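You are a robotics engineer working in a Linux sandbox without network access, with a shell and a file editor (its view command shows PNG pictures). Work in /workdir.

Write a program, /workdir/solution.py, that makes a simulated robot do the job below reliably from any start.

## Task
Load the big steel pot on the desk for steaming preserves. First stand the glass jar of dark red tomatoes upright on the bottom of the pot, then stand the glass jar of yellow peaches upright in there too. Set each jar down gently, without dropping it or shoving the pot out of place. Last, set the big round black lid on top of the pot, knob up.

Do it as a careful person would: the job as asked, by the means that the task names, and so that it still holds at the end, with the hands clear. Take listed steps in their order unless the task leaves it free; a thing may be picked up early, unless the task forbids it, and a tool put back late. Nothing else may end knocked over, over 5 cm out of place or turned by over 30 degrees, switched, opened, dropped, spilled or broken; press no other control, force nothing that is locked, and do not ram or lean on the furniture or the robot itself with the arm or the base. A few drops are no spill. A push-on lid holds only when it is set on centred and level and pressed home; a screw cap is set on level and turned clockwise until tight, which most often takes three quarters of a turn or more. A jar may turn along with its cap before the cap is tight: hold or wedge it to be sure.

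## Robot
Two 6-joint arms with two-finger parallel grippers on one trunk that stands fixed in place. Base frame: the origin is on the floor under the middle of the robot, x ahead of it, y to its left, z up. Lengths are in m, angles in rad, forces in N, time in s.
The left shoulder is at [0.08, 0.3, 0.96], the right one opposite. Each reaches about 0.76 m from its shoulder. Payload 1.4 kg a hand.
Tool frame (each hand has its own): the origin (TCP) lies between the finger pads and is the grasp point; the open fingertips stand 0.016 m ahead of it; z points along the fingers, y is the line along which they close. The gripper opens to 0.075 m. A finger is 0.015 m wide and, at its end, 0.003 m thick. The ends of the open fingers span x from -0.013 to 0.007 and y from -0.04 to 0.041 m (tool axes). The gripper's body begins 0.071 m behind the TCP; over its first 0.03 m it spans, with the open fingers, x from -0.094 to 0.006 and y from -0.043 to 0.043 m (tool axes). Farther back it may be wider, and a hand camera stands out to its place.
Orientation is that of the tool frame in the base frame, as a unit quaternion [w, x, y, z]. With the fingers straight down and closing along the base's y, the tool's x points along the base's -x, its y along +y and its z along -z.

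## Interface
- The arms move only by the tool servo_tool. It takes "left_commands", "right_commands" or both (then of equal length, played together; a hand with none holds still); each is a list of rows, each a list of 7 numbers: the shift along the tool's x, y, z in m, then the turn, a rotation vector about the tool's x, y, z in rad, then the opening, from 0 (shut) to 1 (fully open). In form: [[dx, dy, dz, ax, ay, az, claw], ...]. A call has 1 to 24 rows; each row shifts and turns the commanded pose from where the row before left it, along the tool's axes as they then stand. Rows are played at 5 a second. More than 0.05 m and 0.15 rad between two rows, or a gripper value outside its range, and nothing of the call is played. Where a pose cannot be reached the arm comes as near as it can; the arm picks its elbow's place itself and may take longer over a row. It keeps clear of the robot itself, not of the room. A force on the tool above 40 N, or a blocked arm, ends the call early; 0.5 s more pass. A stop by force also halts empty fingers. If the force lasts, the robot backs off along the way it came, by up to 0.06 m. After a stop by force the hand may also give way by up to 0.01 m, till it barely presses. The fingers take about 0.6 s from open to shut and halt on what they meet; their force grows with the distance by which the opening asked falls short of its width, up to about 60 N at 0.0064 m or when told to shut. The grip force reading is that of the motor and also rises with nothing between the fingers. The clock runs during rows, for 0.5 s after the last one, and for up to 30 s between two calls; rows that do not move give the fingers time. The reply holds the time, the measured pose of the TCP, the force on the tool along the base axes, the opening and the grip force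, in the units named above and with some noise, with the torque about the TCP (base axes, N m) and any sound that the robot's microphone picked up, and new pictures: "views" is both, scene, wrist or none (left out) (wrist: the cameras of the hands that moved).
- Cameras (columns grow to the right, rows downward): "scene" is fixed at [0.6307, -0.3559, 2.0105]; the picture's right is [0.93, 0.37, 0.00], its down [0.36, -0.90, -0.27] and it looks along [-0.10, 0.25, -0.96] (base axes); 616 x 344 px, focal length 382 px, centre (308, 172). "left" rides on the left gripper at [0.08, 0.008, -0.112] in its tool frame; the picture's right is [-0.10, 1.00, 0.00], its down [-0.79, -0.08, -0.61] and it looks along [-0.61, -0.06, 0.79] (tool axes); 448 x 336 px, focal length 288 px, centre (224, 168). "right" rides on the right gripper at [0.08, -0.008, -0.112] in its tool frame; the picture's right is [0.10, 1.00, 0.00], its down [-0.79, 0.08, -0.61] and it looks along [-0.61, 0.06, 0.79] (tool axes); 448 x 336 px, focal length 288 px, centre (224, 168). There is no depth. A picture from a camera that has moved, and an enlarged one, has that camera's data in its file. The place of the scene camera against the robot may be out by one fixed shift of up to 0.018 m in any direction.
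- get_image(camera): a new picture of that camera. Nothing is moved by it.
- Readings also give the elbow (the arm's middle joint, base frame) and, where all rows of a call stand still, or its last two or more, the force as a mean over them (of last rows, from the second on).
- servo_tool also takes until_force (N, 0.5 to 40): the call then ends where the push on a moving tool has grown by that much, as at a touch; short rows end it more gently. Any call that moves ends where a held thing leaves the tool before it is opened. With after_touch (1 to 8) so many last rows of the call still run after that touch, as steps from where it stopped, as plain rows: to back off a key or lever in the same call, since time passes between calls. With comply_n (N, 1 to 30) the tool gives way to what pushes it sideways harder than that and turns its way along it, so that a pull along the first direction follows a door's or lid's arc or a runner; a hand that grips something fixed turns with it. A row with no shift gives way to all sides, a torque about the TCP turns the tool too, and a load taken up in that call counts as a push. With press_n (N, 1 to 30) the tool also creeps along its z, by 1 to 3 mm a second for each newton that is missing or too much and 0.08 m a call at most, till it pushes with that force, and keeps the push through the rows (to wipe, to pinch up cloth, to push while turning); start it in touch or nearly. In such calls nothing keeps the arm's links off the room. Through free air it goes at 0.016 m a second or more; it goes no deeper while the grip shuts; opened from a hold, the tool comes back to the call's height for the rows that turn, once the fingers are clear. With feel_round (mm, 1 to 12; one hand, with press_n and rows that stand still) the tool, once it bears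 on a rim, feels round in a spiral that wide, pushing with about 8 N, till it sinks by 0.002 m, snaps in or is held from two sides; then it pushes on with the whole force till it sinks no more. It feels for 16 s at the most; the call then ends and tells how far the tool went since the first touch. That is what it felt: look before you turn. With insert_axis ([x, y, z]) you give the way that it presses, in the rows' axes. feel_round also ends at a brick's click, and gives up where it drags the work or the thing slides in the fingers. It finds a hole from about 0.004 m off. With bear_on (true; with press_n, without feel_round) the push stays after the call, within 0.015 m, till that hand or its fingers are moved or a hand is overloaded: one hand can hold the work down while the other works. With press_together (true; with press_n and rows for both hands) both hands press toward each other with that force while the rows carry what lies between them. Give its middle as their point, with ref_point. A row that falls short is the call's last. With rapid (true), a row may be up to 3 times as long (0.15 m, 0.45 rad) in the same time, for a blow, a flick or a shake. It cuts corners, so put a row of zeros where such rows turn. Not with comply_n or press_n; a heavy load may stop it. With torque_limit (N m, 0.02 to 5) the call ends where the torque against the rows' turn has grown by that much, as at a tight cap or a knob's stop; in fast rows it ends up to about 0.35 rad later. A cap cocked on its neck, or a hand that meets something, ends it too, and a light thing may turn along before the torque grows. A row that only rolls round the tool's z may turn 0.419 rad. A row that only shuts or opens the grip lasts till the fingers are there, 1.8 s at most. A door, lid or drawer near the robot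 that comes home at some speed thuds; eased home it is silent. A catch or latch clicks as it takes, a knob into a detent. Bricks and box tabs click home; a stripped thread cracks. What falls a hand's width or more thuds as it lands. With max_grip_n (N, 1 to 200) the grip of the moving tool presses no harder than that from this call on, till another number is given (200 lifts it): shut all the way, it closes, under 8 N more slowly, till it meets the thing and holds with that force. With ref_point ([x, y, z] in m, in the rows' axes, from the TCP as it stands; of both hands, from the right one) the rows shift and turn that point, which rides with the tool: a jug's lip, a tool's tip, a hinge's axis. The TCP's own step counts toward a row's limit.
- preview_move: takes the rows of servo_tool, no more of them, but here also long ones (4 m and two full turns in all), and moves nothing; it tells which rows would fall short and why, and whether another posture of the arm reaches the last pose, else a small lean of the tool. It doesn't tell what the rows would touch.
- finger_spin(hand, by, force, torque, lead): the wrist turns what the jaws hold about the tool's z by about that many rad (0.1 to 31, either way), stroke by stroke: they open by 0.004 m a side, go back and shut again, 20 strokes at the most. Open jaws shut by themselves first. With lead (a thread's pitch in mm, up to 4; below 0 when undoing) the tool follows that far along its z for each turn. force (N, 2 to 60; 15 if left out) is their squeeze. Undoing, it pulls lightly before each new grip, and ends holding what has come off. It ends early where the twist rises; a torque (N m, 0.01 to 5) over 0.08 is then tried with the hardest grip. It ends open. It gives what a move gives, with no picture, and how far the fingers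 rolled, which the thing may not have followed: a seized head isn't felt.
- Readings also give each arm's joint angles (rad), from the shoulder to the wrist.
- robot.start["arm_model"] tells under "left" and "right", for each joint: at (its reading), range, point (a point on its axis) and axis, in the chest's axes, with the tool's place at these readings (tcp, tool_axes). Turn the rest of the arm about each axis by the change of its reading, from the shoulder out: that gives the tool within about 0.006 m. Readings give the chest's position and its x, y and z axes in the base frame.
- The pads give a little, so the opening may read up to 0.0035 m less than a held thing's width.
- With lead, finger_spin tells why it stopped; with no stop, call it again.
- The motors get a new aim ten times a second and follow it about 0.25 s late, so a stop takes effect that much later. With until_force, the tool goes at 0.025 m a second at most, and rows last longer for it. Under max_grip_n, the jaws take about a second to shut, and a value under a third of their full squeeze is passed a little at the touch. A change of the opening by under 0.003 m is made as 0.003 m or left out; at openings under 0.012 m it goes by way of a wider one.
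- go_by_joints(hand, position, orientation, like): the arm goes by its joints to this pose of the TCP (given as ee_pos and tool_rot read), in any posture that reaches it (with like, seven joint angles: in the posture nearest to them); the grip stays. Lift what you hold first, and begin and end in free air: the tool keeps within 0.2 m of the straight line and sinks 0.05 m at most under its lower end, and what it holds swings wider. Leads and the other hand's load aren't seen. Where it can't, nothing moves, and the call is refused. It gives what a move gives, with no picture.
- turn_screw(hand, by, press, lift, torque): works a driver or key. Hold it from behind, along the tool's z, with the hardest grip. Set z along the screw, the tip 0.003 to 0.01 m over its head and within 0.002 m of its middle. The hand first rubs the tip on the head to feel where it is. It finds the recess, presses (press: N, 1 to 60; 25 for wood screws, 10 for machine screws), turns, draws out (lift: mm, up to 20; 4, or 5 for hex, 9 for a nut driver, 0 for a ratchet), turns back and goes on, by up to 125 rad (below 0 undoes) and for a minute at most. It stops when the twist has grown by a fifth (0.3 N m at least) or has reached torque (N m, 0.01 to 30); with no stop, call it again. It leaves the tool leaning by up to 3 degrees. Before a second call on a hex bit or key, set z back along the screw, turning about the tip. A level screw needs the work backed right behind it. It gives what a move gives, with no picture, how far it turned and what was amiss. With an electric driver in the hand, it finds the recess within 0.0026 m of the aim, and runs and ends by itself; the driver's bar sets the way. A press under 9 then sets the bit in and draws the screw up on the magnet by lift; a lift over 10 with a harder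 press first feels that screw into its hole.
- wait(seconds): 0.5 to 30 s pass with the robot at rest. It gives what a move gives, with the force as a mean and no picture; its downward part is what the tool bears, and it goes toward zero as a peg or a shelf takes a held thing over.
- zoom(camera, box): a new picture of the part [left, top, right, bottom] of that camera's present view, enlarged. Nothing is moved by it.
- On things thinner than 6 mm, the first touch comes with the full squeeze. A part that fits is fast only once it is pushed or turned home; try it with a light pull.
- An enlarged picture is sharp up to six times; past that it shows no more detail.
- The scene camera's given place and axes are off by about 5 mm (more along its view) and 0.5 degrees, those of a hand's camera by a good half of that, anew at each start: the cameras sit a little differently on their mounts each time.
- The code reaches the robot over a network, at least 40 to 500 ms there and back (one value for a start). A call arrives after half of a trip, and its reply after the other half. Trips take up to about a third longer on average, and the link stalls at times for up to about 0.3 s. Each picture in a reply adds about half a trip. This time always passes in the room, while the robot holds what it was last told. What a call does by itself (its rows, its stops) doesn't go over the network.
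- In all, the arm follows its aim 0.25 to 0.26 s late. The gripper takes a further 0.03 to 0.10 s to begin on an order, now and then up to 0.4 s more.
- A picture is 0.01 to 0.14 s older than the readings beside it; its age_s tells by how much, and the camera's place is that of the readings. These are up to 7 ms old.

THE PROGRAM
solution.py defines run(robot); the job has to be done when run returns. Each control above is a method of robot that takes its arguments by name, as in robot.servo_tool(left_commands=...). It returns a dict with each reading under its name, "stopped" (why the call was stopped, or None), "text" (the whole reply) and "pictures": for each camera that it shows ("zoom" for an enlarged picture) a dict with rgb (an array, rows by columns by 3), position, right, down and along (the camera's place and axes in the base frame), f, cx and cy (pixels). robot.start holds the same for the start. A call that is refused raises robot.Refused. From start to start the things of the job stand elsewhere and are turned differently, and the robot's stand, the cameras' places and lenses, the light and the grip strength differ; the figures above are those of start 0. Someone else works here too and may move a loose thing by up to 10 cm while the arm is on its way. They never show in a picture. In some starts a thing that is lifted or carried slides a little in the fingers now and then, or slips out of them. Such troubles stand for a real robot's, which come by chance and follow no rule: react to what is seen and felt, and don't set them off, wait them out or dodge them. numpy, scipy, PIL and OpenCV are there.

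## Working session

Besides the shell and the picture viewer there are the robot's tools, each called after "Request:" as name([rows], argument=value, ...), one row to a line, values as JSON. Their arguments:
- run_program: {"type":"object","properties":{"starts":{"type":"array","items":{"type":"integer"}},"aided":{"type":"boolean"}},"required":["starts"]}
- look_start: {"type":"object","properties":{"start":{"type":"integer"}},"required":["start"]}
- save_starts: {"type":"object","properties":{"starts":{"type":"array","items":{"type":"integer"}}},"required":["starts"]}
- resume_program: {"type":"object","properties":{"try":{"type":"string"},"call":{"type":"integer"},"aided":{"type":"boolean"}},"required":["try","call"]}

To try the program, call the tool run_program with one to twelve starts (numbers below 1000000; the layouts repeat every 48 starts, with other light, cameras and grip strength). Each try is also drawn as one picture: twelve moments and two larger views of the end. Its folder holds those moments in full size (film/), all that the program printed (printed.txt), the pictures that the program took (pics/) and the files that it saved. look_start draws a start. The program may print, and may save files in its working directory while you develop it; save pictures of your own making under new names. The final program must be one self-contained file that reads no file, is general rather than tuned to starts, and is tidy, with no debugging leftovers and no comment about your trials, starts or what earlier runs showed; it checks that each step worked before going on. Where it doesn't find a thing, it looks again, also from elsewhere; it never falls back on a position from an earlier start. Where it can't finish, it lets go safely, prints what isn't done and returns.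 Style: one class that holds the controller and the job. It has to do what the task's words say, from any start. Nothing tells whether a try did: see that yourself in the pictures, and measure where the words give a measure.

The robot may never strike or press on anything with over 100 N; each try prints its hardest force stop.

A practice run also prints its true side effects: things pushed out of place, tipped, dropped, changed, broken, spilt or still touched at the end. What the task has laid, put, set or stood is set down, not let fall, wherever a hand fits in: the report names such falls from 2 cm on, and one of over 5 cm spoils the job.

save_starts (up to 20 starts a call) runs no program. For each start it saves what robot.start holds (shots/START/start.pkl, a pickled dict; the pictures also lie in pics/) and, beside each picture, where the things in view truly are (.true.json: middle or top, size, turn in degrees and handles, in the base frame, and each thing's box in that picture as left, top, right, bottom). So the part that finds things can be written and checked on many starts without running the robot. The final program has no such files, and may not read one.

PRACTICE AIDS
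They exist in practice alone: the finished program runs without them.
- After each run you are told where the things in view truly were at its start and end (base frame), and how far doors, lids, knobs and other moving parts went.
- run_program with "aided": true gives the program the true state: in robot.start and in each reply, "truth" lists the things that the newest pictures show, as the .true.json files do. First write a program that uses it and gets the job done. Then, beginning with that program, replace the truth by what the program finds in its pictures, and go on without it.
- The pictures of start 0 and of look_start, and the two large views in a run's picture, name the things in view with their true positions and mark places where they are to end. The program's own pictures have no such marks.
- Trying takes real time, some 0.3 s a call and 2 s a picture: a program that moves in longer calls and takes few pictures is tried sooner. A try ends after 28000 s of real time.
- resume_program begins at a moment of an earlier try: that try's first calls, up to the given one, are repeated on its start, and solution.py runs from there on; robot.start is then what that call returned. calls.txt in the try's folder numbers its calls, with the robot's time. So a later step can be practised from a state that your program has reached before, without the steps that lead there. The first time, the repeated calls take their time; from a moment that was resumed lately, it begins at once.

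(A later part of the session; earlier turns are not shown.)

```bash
        if room[best] < 0.008:
            raise RuntimeError("there is no room for the hand in the pot")
        return spots[best]

    def lid_pose(self, hand, place):
        """The pose that holds the knob at this place, or as near to it as the arm reaches."""
        point = place + self.shift[hand]
        return reached(hand, pose_at(point, bearing_of(point - BASE[hand]), LID.tilt))

    def plan_lid(self):
        """The hand to move the lid next, and a stopover on the desk if neither can take it to the pot.

        A hand that does not reach the pot's middle may leave the lid on the rim for the other.
        """
        middle = self.pot + LID.height * UP
        short = {hand: apart(self.lid_pose(hand, middle), middle + self.shift[hand]) for hand in BASE}
        able = [hand for hand in BASE if self.plan_grasp(hand, LID, self.lid)[1] > 0.01]
        if not able:
            raise RuntimeError("neither hand can get at the lid")
        hand = min(able, key=short.get)
        other = min(BASE, key=short.get)
        if hand == other or short[hand] < 0.085 or self.lid_on_pot():
            return hand, None
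        way = (self.pot - self.lid) * [1, 1, 0]
        places = grid(self.lid + way / 4, [0.25, 0.25, 0], 0.01)
        nearest = self.lid + np.clip((places - self.lid) @ way / (way @ way), 0, 1)[:, None] * way
        places = places[(apart(places, nearest) < 0.1) & (apart(places, self.pot) > 0.36)]
        place = places[np.maximum(apart(places, BASE[other]), apart(places, BASE[hand])).argmin()]
        usable = all(apart(self.lid_pose(arm, place), place + self.shift[arm]) < 0.001 for arm in BASE)
        return hand, place if usable and apart(place, self.lid) > 0.02 else None

    # ------------------------------------------------------------ handling

    def approach(self, hand, thing, place):
        """Bring the hand before a thing and look at it. Returns the view and its grasp point."""
        grasp, room = self.plan_grasp(hand, thing, place)
        if room < 0.005:
            raise RuntimeError("there is no free way to the thing")
        over, far, _ = self.way_in(grasp)
        self.move(hand, over)
        if self.layout_changed(place):
            raise RuntimeError("something has been moved")
        self.way_out[hand] = [over]
        self.move(hand, far)
        cam = self.hand_view(hand)
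        point, support = self.sight(cam, thing, grasp[:3], 0.04, 0.04)
        if support < 0.42:
            raise RuntimeError("the thing is not where it was seen")
        self.target = place
        return cam, point

    def take(self, hand, thing, point, high=True):
        """Close in on a thing that the hand is looking at, grip it and lift it."""
        heading = self.aim[hand][3]
        self.way_out[hand].insert(0, self.aim[hand])
        for _ in range(3):
            near = self.way_in(pose_at(point, heading, thing.tilt))[2]
            self.move(hand, near, pace=0.015)
            point, support = self.sight(self.hand_view(hand), thing, point, 0.007, 0.0005)
            if support < 0.3:
                raise RuntimeError("the thing is no longer before the hand")
            if abs((point - self.pose(hand)[:3]) @ level(heading + np.pi / 2)) < 0.002:
                break
        grasp = offset(pose_at(point, heading, thing.tilt), back=0.002)
        self.way_out[hand].insert(0, near)
        self.move(hand, grasp, pace=0.008)
        if np.linalg.norm(self.pose(hand)[:3] - grasp[:3]) > 0.003:
            self.move(hand, grasp)
        self.grip(hand, 0.0)
        if abs(self.reading[f"{hand}_gripper_width"] - thing.width) > 0.005:
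            raise RuntimeError("the fingers did not close on the thing")
        self.shift[hand] = point - self.target
        top = RIM + self.shift[hand][2] + thing.height + 0.04 if high else grasp[2] + 0.04
        route = self.plan_lift(hand, thing, grasp, self.target, top)
        self.held = SimpleNamespace(hand=hand, thing=thing, weight=0.0, grasp=grasp, route=route)
        self.jars = [jar for jar in self.jars if jar is not self.target]
        self.move(hand, offset(grasp, up=0.004), weight=thing.weight)
        self.move(hand, *route[:2], pace=0.012)
        self.weigh(hand)
        self.way_out[hand] = []
        self.move(hand, route[2], pace=0.022)

    def weigh(self, hand):
        """Read the load from how far the wrist has given way."""
        joints = self.joints(hand)
        weight = (joints - self.command[hand])[3] * STIFFNESS[3] / -forward(hand, joints).levers[3]
        self.weighed = weight

    def set_down(self, hand, spot):
        """Lower the held thing until it touches, hand its weight over and open the fingers."""
        self.move(hand, offset(spot, up=0.035), pace=0.018)
        lag = self.lag(hand)
        for height in np.arange(0.028, -0.035, -0.007):
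            self.move(hand, offset(spot, up=height), pace=0.005)
            if self.lag(hand) - lag > 0.007:
                break
        else:
            raise RuntimeError("nothing is felt under the held thing")
        self.move(hand, offset(self.pose(hand), up=-0.004), weight=0.0)
        self.move(hand, self.pose(hand))
        self.held = None
        self.grip(hand, 1.0)

    def put_back(self):
        """Return the held thing to where it was taken."""
        hand, grasp, route = self.held.hand, self.held.grasp, self.held.route
        if self.way_out[hand] == []:
            self.move(hand, offset(self.aim[hand], height=route[2][2]), route[2], route[1], pace=0.02)
        self.set_down(hand, grasp)
        self.leave(hand, self.aim[hand])

    def leave(self, hand, grasp):
        self.way_out[hand] = self.way_in(grasp)[::-1]

    def park(self, hand, bearing=None, tilt=0.6):
        """Open the empty hand, draw it clear of everything and hold it beside the robot."""
        bearing = PARK_BEARING[hand] if bearing is None else bearing
        rest = offset(pose_at(BASE[hand] + 0.32 * level(bearing), bearing, tilt), height=TRAVEL)
        if self.opening[hand] < 1:
            self.grip(hand, 1.0)
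        way_out, self.way_out[hand] = self.way_out[hand], []
        for pose in way_out:
            if pose[2] > self.aim[hand][2]:
                self.move(hand, pose, pace=0.02)
        if self.aim[hand][4] < 0.2:
            self.move(hand, offset(self.aim[hand], up=0.1))
            self.move(hand, offset(self.aim[hand], back=-0.0, height=TRAVEL - 0.03, tilt=0.4))
        self.move(hand, offset(self.aim[hand], height=max(TRAVEL, self.aim[hand][2])), rest)

    # ------------------------------------------------------------ looking

    def picture(self, camera):
        return dict(self.robot.get_image(camera=camera)["pictures"][camera], fixed=camera == "scene")

    def hand_view(self, hand):
        """A picture from the open hand, with the camera's place corrected by where the fingertips show."""
        cam = self.picture(hand)
        point, axes = self.tool(hand)

        def fingers(centre, lean=None):
            return np.concatenate([spread_along(cam, centre, edge @ axes.T, 24)
                                   for edge in (FINGER_EDGE[::-1], FINGER_EDGE * [1, -1, 1])], 1)

        seen, support = fit(cam, channel(cam, FINGERS.colour), FINGERS.contrast, fingers, point, 0.006, 0.003)
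        if support > 0.93 * self.mount[hand][0]:
            self.mount[hand] = (max(support, self.mount[hand][0]), (seen - point) @ axes)
        return dict(cam, position=cam["position"] - axes @ self.mount[hand][1])

    def look_for(self, name, see):
        """Look with the scene camera, again with the arms elsewhere, and then round with the hands."""
        if see(self.picture("scene")):
            return
        for hand, bearings in SWEEP_BEARINGS.items():
            try:
                for bearing in bearings:
                    self.park(hand, bearing, tilt=0.4)
                    if see(self.picture("scene")):
                        return
                for bearing in bearings[::-1]:
                    self.park(hand, bearing, tilt=0.4)
                    cam = self.hand_view(hand)
                    if see(dict(cam, position=cam["position"] - self.shift[hand])):
                        return
            finally:
                self.park(hand)
        raise RuntimeError(f"{name} is nowhere to be seen")

    def image_of(self, cam, thing):
        """The picture in the colour in which this thing stands out."""
        image = channel(cam, thing.colour)
        if thing is JAR and cam["fixed"]:
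            light = channel(cam, LIGHT)
            return image + 0.4 * np.maximum(light - np.float32(np.percentile(light, 70)), 0)
        if thing is JAR:
            return np.minimum(image, np.float32(np.percentile(image, 35) + 0.2))
        return image

    def sight(self, cam, thing, guess, across, along, image=None):
        """The thing's place near the guess, and the share of its outline that shows there."""
        parts = thing.parts[-1:] if cam["fixed"] else thing.parts
        image = self.image_of(cam, thing) if image is None else image
        point, support = fit(cam, image, thing.contrast, lambda *state: outline(cam, parts, *state),
                             guess, across, along, 1e-4 if cam["fixed"] else 0.03)
        if cam["fixed"]:
            ray = point - cam["position"]
            point = point + ray * (guess[2] - point[2]) / ray[2]
        return point, support

    def scan(self, cam, thing, height, allowed, image=None):
        """Places at this height in the arms' reach where the thing's outline shows, best first, with scores."""
        step = 0.003 if thing is JAR else 0.005
        places = grid(np.array([0.57, -0.15, height]), [0.32, 0.66, 0 if cam["fixed"] else 0.02], [step, step, 0.01])
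        pixels = project(cam, places)
        places = places[allowed(places) & (pixels > 0).all(1) & (pixels < cam["rgb"].shape[1::-1]).all(1)]
        if not len(places):
            return []
        middle = places.mean(0)
        blur = max(0.8, 0.6 * step * cam["f"] / np.linalg.norm(middle - cam["position"]))
        image = self.image_of(cam, thing) if image is None else image
        shape = outline(cam, [(40, thing.parts[-1][1])], middle)
        scores = edge_scores(cam, image, thing.contrast, shape, places, blur)
        found = []
        for _ in range(3):
            place = places[scores.argmax()]
            found.append((np.r_[place[:2], height], scores.max()))
            scores[apart(places, place) < 0.06] = -1
        return found

    def closer_look(self, thing, place):
        """The thing's place from an enlarged scene picture, or None if it does not show there."""
        cam = self.robot.start["pictures"]["scene"]
        pixels = project(cam, place + 1.25 * thing.radius * level(np.linspace(0, 2 * np.pi, 24)))
        size = cam["rgb"].shape[1::-1]
        box = np.r_[np.clip(pixels.min(0) - 8, 0, size), np.clip(pixels.max(0) + 8, 0, size)]
        cam = dict(self.robot.zoom(camera="scene", box=[int(edge) for edge in box])["pictures"]["zoom"], fixed=True)
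        point, support = self.sight(cam, thing, place, 0.025, 0.03)
        return point if support > 0.3 else None

    def see_pot(self, cam, lid=None):
        """Update the pot's place if its rim shows, leaving out what a lid over it covers."""
        image = self.image_of(cam, POT)
        if lid is not None:
            edge = lid - LID.height * UP + (LID.radius + 0.012) * level(np.linspace(0, 2 * np.pi, 48))
            cv2.fillConvexPoly(image, project(cam, edge).round().astype(np.int32), np.nan)
        near = lambda places: apart(places, self.pot) < 0.14 if self.pot is not None else places[:, 1] < 0.3
        place, score = (self.scan(cam, POT, RIM, near, image) or [(None, 0)])[0]
        if score < 0.38:
            return False
        if self.pot is None or apart(place, self.pot) > 0.008:
            exact = self.closer_look(POT, place) if cam["fixed"] and lid is None else None
            self.pot = place if exact is None else exact
        return True

    def pot_moved(self, lid=None):
        before = self.pot
        self.see_pot(self.picture("scene"), lid)
        return apart(self.pot, before) > 0.008

    def jars_in(self, cam):
        free = lambda places: (apart(places, self.pot) > 0.18) & (apart(places, BASE["right"]) < 0.76)
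        return [place for place, score in self.scan(cam, JAR, DESK + JAR.height, free) if score > 0.36]

    def see_jars(self, cam, besides):
        """Update the places of the jars on the desk. True if one shows besides the given ones."""
        self.jars = self.jars_in(cam)
        return any(all(apart(jar, other) > 0.04 for other in besides) for jar in self.jars)

    def see_lid(self, cam):
        """Update the lid's place if it shows, on the desk or on the pot."""
        light = channel(cam, LIGHT)
        for rest, allowed in ((DESK, lambda places: apart(places, self.pot) > 0.2),
                              (RIM, lambda places: apart(places, self.pot) < 0.2)):
            for place, score in self.scan(cam, LID, rest + LID.height, allowed)[:1]:
                face = sample(light, project(cam, grid(place - 0.04 * UP, [0.09, 0.09, 0], 0.01)))
                darkness = np.percentile(light, 70) - np.nanpercentile(face, [50, 85]).mean()
                if score > 0.45 and darkness > 0.62:
                    exact = self.closer_look(LID, place) if cam["fixed"] else None
                    self.lid = place if exact is None else exact
                    return True
        return False

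    def layout_changed(self, target):
        """Whether the pot or a jar shows at a new place."""
        cam, pot = self.picture("scene"), self.pot
        self.see_pot(cam, self.lid if self.lid_on_pot() else None)
        strays = [jar for jar in self.jars_in(cam) if all(apart(jar, known) > 0.015 for known in self.jars)]
        return apart(self.pot, pot) > 0.015 or bool(self.jars and strays)

    def contents(self, cam, point):
        """What the jar at this point holds, told by the hue under its cap."""
        toward = level(bearing_of(cam["position"] - point))
        axes = np.array([toward, np.cross(UP, toward), UP])
        pixels = project(cam, grid(point + [0.033, 0, -0.075] @ axes, [0, 0.024, 0.04], 0.003, axes))
        gold, warm = (sample(image, pixels) - np.percentile(image, 35)
                      for image in (channel(cam, GOLD), channel(cam, WARM)))
        self.hue = np.nansum(gold * warm) / np.nansum(warm * warm)
        return "tomatoes" if self.hue < 0.02 else "peaches"

    # ------------------------------------------------------------ moving

    def tool(self, hand):
        w, x, y, z = self.reading[f"{hand}_tool_rot"]
        return np.array(self.reading[f"{hand}_ee_pos"]), Rotation.from_quat([x, y, z, w]).as_matrix()

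    def pose(self, hand):
        point, axes = self.tool(hand)
        heading = bearing_of(np.cross(axes[:, 1], UP))
        return pose_at(point, heading, np.arctan2(axes[:, 2] @ level(heading), -axes[2, 2]))

    def joints(self, hand):
        return inverse(hand, *self.tool(hand), stretch=1.0)

    def lag(self, hand):
        """How far the hand stands above its aim."""
        return self.pose(hand)[2] - self.aim[hand][2]

    def load(self, hand):
        return self.held.weight if self.held and self.held.hand == hand else 0.0

    def move(self, hand, *poses, pace=0.035, weight=None):
        """Go through the poses at up to `pace` metres a row, changing the borne weight to `weight`."""
        for pose in poses:
            start, borne = self.aim[hand], self.load(hand)
            change = 0.0 if weight is None else weight - borne
            way = between(hand, start, pose, np.linspace(0, 1, 9))
            length = np.linalg.norm(np.diff(way[:, :3], axis=0), axis=1).sum()
            rows = 1.5 * max(length / pace, np.abs(pose[3:] - start[3:]).max() / 0.11, abs(change))
            if len(poses) > 1 and rows < 0.05:
                continue
            legs = int(rows // 22) + 1
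            for leg, end in enumerate(between(hand, start, pose, np.arange(1, legs + 1) / legs), 1):
                self.glide(hand, end, int(rows / legs) + 2, borne + change * leg / legs)

    def glide(self, hand, pose, count, weight):
        """One smooth leg. The commands lead the wanted joints by what load and friction will hold back."""
        shares = np.linspace(0, 1, count + 1)
        shares = shares ** 2 * (3 - 2 * shares)
        path = posture(hand, between(hand, self.aim[hand], pose, shares))
        now = self.joints(hand)
        path += np.outer(1 - shares, now - path[0])
        weights = self.load(hand) + (weight - self.load(hand)) * shares
        lifts = weights[:, None] * forward(hand, path).levers / STIFFNESS
        drag = self.command[hand] - now - lifts[0]
        if not self.held:
            drag = np.clip(drag, -1.5 * FRICTION, 1.5 * FRICTION)
            self.command[hand] = now + drag
        commands = []
        for step, joints, lift in zip(np.diff(path, axis=0), path[1:], lifts[1:]):
            drag = np.clip(drag + np.clip(4 * step, -0.012, 0.012), -FRICTION, FRICTION)
            commands.append(joints + lift + drag)
        if self.held and self.held.hand == hand:
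            self.held.weight = weight
        self.aim[hand] = pose
        self.play(hand, commands)
        if np.linalg.norm(self.pose(hand)[:3] - reached(hand, pose)[:3]) > 0.03:
            self.aim[hand] = self.pose(hand)
            raise RuntimeError("the arm is held up")

    def grip(self, hand, opening):
        self.opening[hand] = opening
        self.play(hand, [self.command[hand]])

    def play(self, hand, commands):
        """Send joint commands as rows of tool steps, and check that they ran with the load still held."""
        frames = forward(hand, np.array([self.command[hand], *commands]))
        axes = frames.axes[:-1]
        shifts = np.einsum("kij,ki->kj", axes, np.diff(frames.point, axis=0))
        turns = Rotation.from_matrix(np.swapaxes(axes, 1, 2) @ frames.axes[1:]).as_rotvec()
        rows = np.c_[shifts, turns, np.full(len(axes), self.opening[hand])]
        self.reading = self.robot.servo_tool(**{f"{hand}_commands": rows.tolist()})
        self.command[hand] = commands[-1]
        trouble = self.reading["stopped"]
        if self.held and self.held.hand == hand:
            if self.reading[f"{hand}_gripper_width"] < self.held.thing.width - 0.012:
                self.held, trouble = None, "the load slipped out of the fingers"
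        if trouble:
            joints = self.joints(hand)
            self.command[hand] = joints + self.load(hand) * forward(hand, joints).levers / STIFFNESS
            self.aim[hand] = self.pose(hand)
            raise RuntimeError(trouble)


def run(robot):
    PotLoader(robot).run()
E
cat > dev.py <<'E'


# ======================= dev hooks =======================
import sys, pickle, functools, traceback, time
np.set_printoptions(suppress=True, linewidth=200, precision=1)
LOGF = open('log.txt', 'w', buffering=1)
def L(*a): print(*a, file=LOGF)
REC = []; MOVES = []
def mm(v): return np.round(np.asarray(v, float) * 1e3, 1)
class Spy:
    def __init__(s, r): s.r = r; s.start = r.start; s.Refused = r.Refused; s.truth = r.start.get('truth'); s.n = 0; s.last = r.start; s.known = {}; s.note(r.start)
    def note(s, o):
        if o.get('truth'):
            s.truth = o['truth']
            cur = [(t['name'], tuple(t['centre']), t.get('tilt')) for t in o['truth'] if t['name'] in ('preserving jar', 'stock pot lid', 'steel stock pot')]
            new = [c for c in cur if c not in s.known]
            for c in new: s.known[c] = 1
            if new: L('      TRUE', s.n, '; '.join(f'{n.split()[-1]} {c} {t}' for n, c, t in new))
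    def __getattr__(s, k):
        def f(**a):
            s.n += 1; o = getattr(s.r, k)(**a); s.note(o)
            if k == 'servo_tool':
                s.last = o
                if o['stopped'] or 'sound' in o['text'].lower() or 'heard' in o['text'].lower(): L('      TEXT', s.n, o['text'][:600].replace('\n', ' | '))
            return o
        return f
def hook(name, show):
    old = getattr(PotLoader, name)
    def new(self, *a, **k):
        try: r = old(self, *a, **k)
        except Exception as e:
            L(f'  !! {name}', repr(e)[:200]); raise
        L(f'[{self.robot.n} t{self.reading["time"]:.0f}] {name}', *show(self, r, *a, **k)); return r
    setattr(PotLoader, name, new)
def nm(t): return 'JAR' if t is JAR else 'LID' if t is LID else 'POT'
def show_glide(s, r, hand, pose, count, weight):
    j = s.joints(hand); lift = weight * forward(hand, j).levers / STIFFNESS; want = posture(hand, pose)
    MOVES.append((hand, j, s.command[hand].copy(), want, weight, s.robot.n))
    return hand[0], np.round(pose[:3] * 1e3).astype(int), np.degrees(pose[3:]).round().astype(int), f'n{count} W{weight:.1f} miss', mm(s.pose(hand)[:3] - reached(hand, pose)[:3]), 'dq', mm(j - s.command[hand] + lift).round().astype(int), 'ff', mm(want - s.command[hand] + lift).round().astype(int), 'w', s.reading[hand + '_gripper_width']
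hook('glide', show_glide)
hook('grip', lambda s, r, h, o: (h, o, s.reading[h + '_gripper_width'], s.reading[h + '_grip_force']))
hook('sight', lambda s, r, cam, t, g, *a, **k: (nm(t), 'fixed' if cam['fixed'] else 'hand', mm(r[0]), 'd', mm(r[0] - g), 'sup %.2f' % r[1]))
hook('scan', lambda s, r, cam, t, *a, **k: (nm(t), [(mm(p).round().astype(int).tolist(), round(float(c), 2)) for p, c in r]))
hook('hand_view', lambda s, r, h: (h, '%.2f' % s.mount[h][0], mm(s.mount[h][1])))
hook('contents', lambda s, r, *a: (r, '%.3f' % getattr(s, 'hue', 9)))
hook('plan_grasp', lambda s, r, h, t, p: (h, nm(t), 'turn %.0f' % np.degrees(r[0][3] - bearing_of(r[0][:3] - BASE[h])), 'room', mm(r[1])))
hook('plan_spot', lambda s, r, h: (mm(r[:3] - s.pot - s.shift[h]), 'shift', mm(s.shift[h])))
hook('plan_lid', lambda s, r: (r,))
if hasattr(PotLoader, 'weigh'): hook('weigh', lambda s, r, h: ('%.2f' % getattr(s, 'weighed', s.held.weight),))
_print = print
def print(*a, **k):
    _print(*a, **k)
    if 'file' not in k: _print('PRINT', *a, file=LOGF)
def run(robot):
    try: PotLoader(Spy(robot)).run()
    except Exception: L(traceback.format_exc()); raise
    finally: pickle.dump(MOVES, open('moves.pkl', 'wb'))
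E
cat main.py dev.py > solution.py
cat > tp.py <<'E'
import main as M, numpy as np, pickle, time
from feas import lay
np.set_printoptions(suppress=True,precision=3,linewidth=200)
class R: start=pickle.load(open('shots/0/start.pkl','rb'))
for s in range(48):
    c,js,l=lay(s); p=M.PotLoader(R); t0=time.time()
    p.pot=np.r_[c[:2],M.RIM]; p.jars=sorted([np.r_[j[:2],0.88] for j in js],key=lambda j:M.apart(j,M.BASE['right'])); out=[]
    for k in range(2):
        j=p.jars[0]; g,room=p.plan_grasp('right',M.JAR,j); r=p.plan_lift('right',M.JAR,g,j,1.14); r2=M.clearance('right',[x[None] for x in r],p.solids('right',j),M.JAR)[0]
        p.jars=p.jars[1:]; p.aim['right']=r[2]; sp=p.plan_spot('right'); r3=M.clearance('right',[M.offset(sp,height=1.14)[None],M.offset(sp,height=1.0)[None],sp[None]],p.solids('right'),M.JAR)[0]
        p.loaded.append(sp[:3]-p.pot); b=M.bearing_of(p.pot-M.BASE['right'])
        out.append('g %3.0f %2.0f lift %2.0f %2.0f spot %3.0f %3.0f %3.0f room %2.0f'%(np.degrees(g[3]-M.bearing_of(j-M.BASE['right'])),room*1e3,M.apart(r[1],g)*1e3,r2*1e3,(sp[:3]-p.pot)@M.level(b)*1e3,(sp[:3]-p.pot)@M.level(b+np.pi/2)*1e3,np.degrees(sp[3]-b),r3*1e3))
    p.lid=np.r_[l[:2],0.814]; h,st=p.plan_lid(); mid=p.pot+0.059*M.UP
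    print(s,' | '.join(out),'|',h,st,'short %.0f'%(1e3*M.apart(p.lid_pose(h,mid),mid)),'%.1fs'%(time.time()-t0))
E
python3 tp.py
```

```text
0 g   0 79 lift  0 81 spot  40  54  23 room 13 | g  37 37 lift 13 32 spot  70 -50 -17 room 13 | left None short 16 0.3s
1 g   0 107 lift  0 108 spot  50  54  17 room 23 | g  37 45 lift  0 41 spot  30 -70 -40 room 24 | left None short 0 0.3s
2 g   0 46 lift  0 38 spot  50  54  17 room 23 | g  20 45 lift  0 50 spot  30 -70 -40 room 24 | left None short 46 0.3sTraceback (most recent call last):
  File "/workdir/tp.py", line 10, in <module>
    p.jars=p.jars[1:]; p.aim['right']=r[2]; sp=p.plan_spot('right'); r3=M.clearance('right',[M.offset(sp,height=1.14)[None],M.offset(sp,height=1.0)[None],sp[None]],p.solids('right'),M.JAR)[0]
                                               ~~~~~~~~~~~^^^^^^^^^
  File "/workdir/main.py", line 480, in plan_spot
    raise RuntimeError("there is no room for the hand in the pot")
RuntimeError: there is no room for the hand in the pot
```

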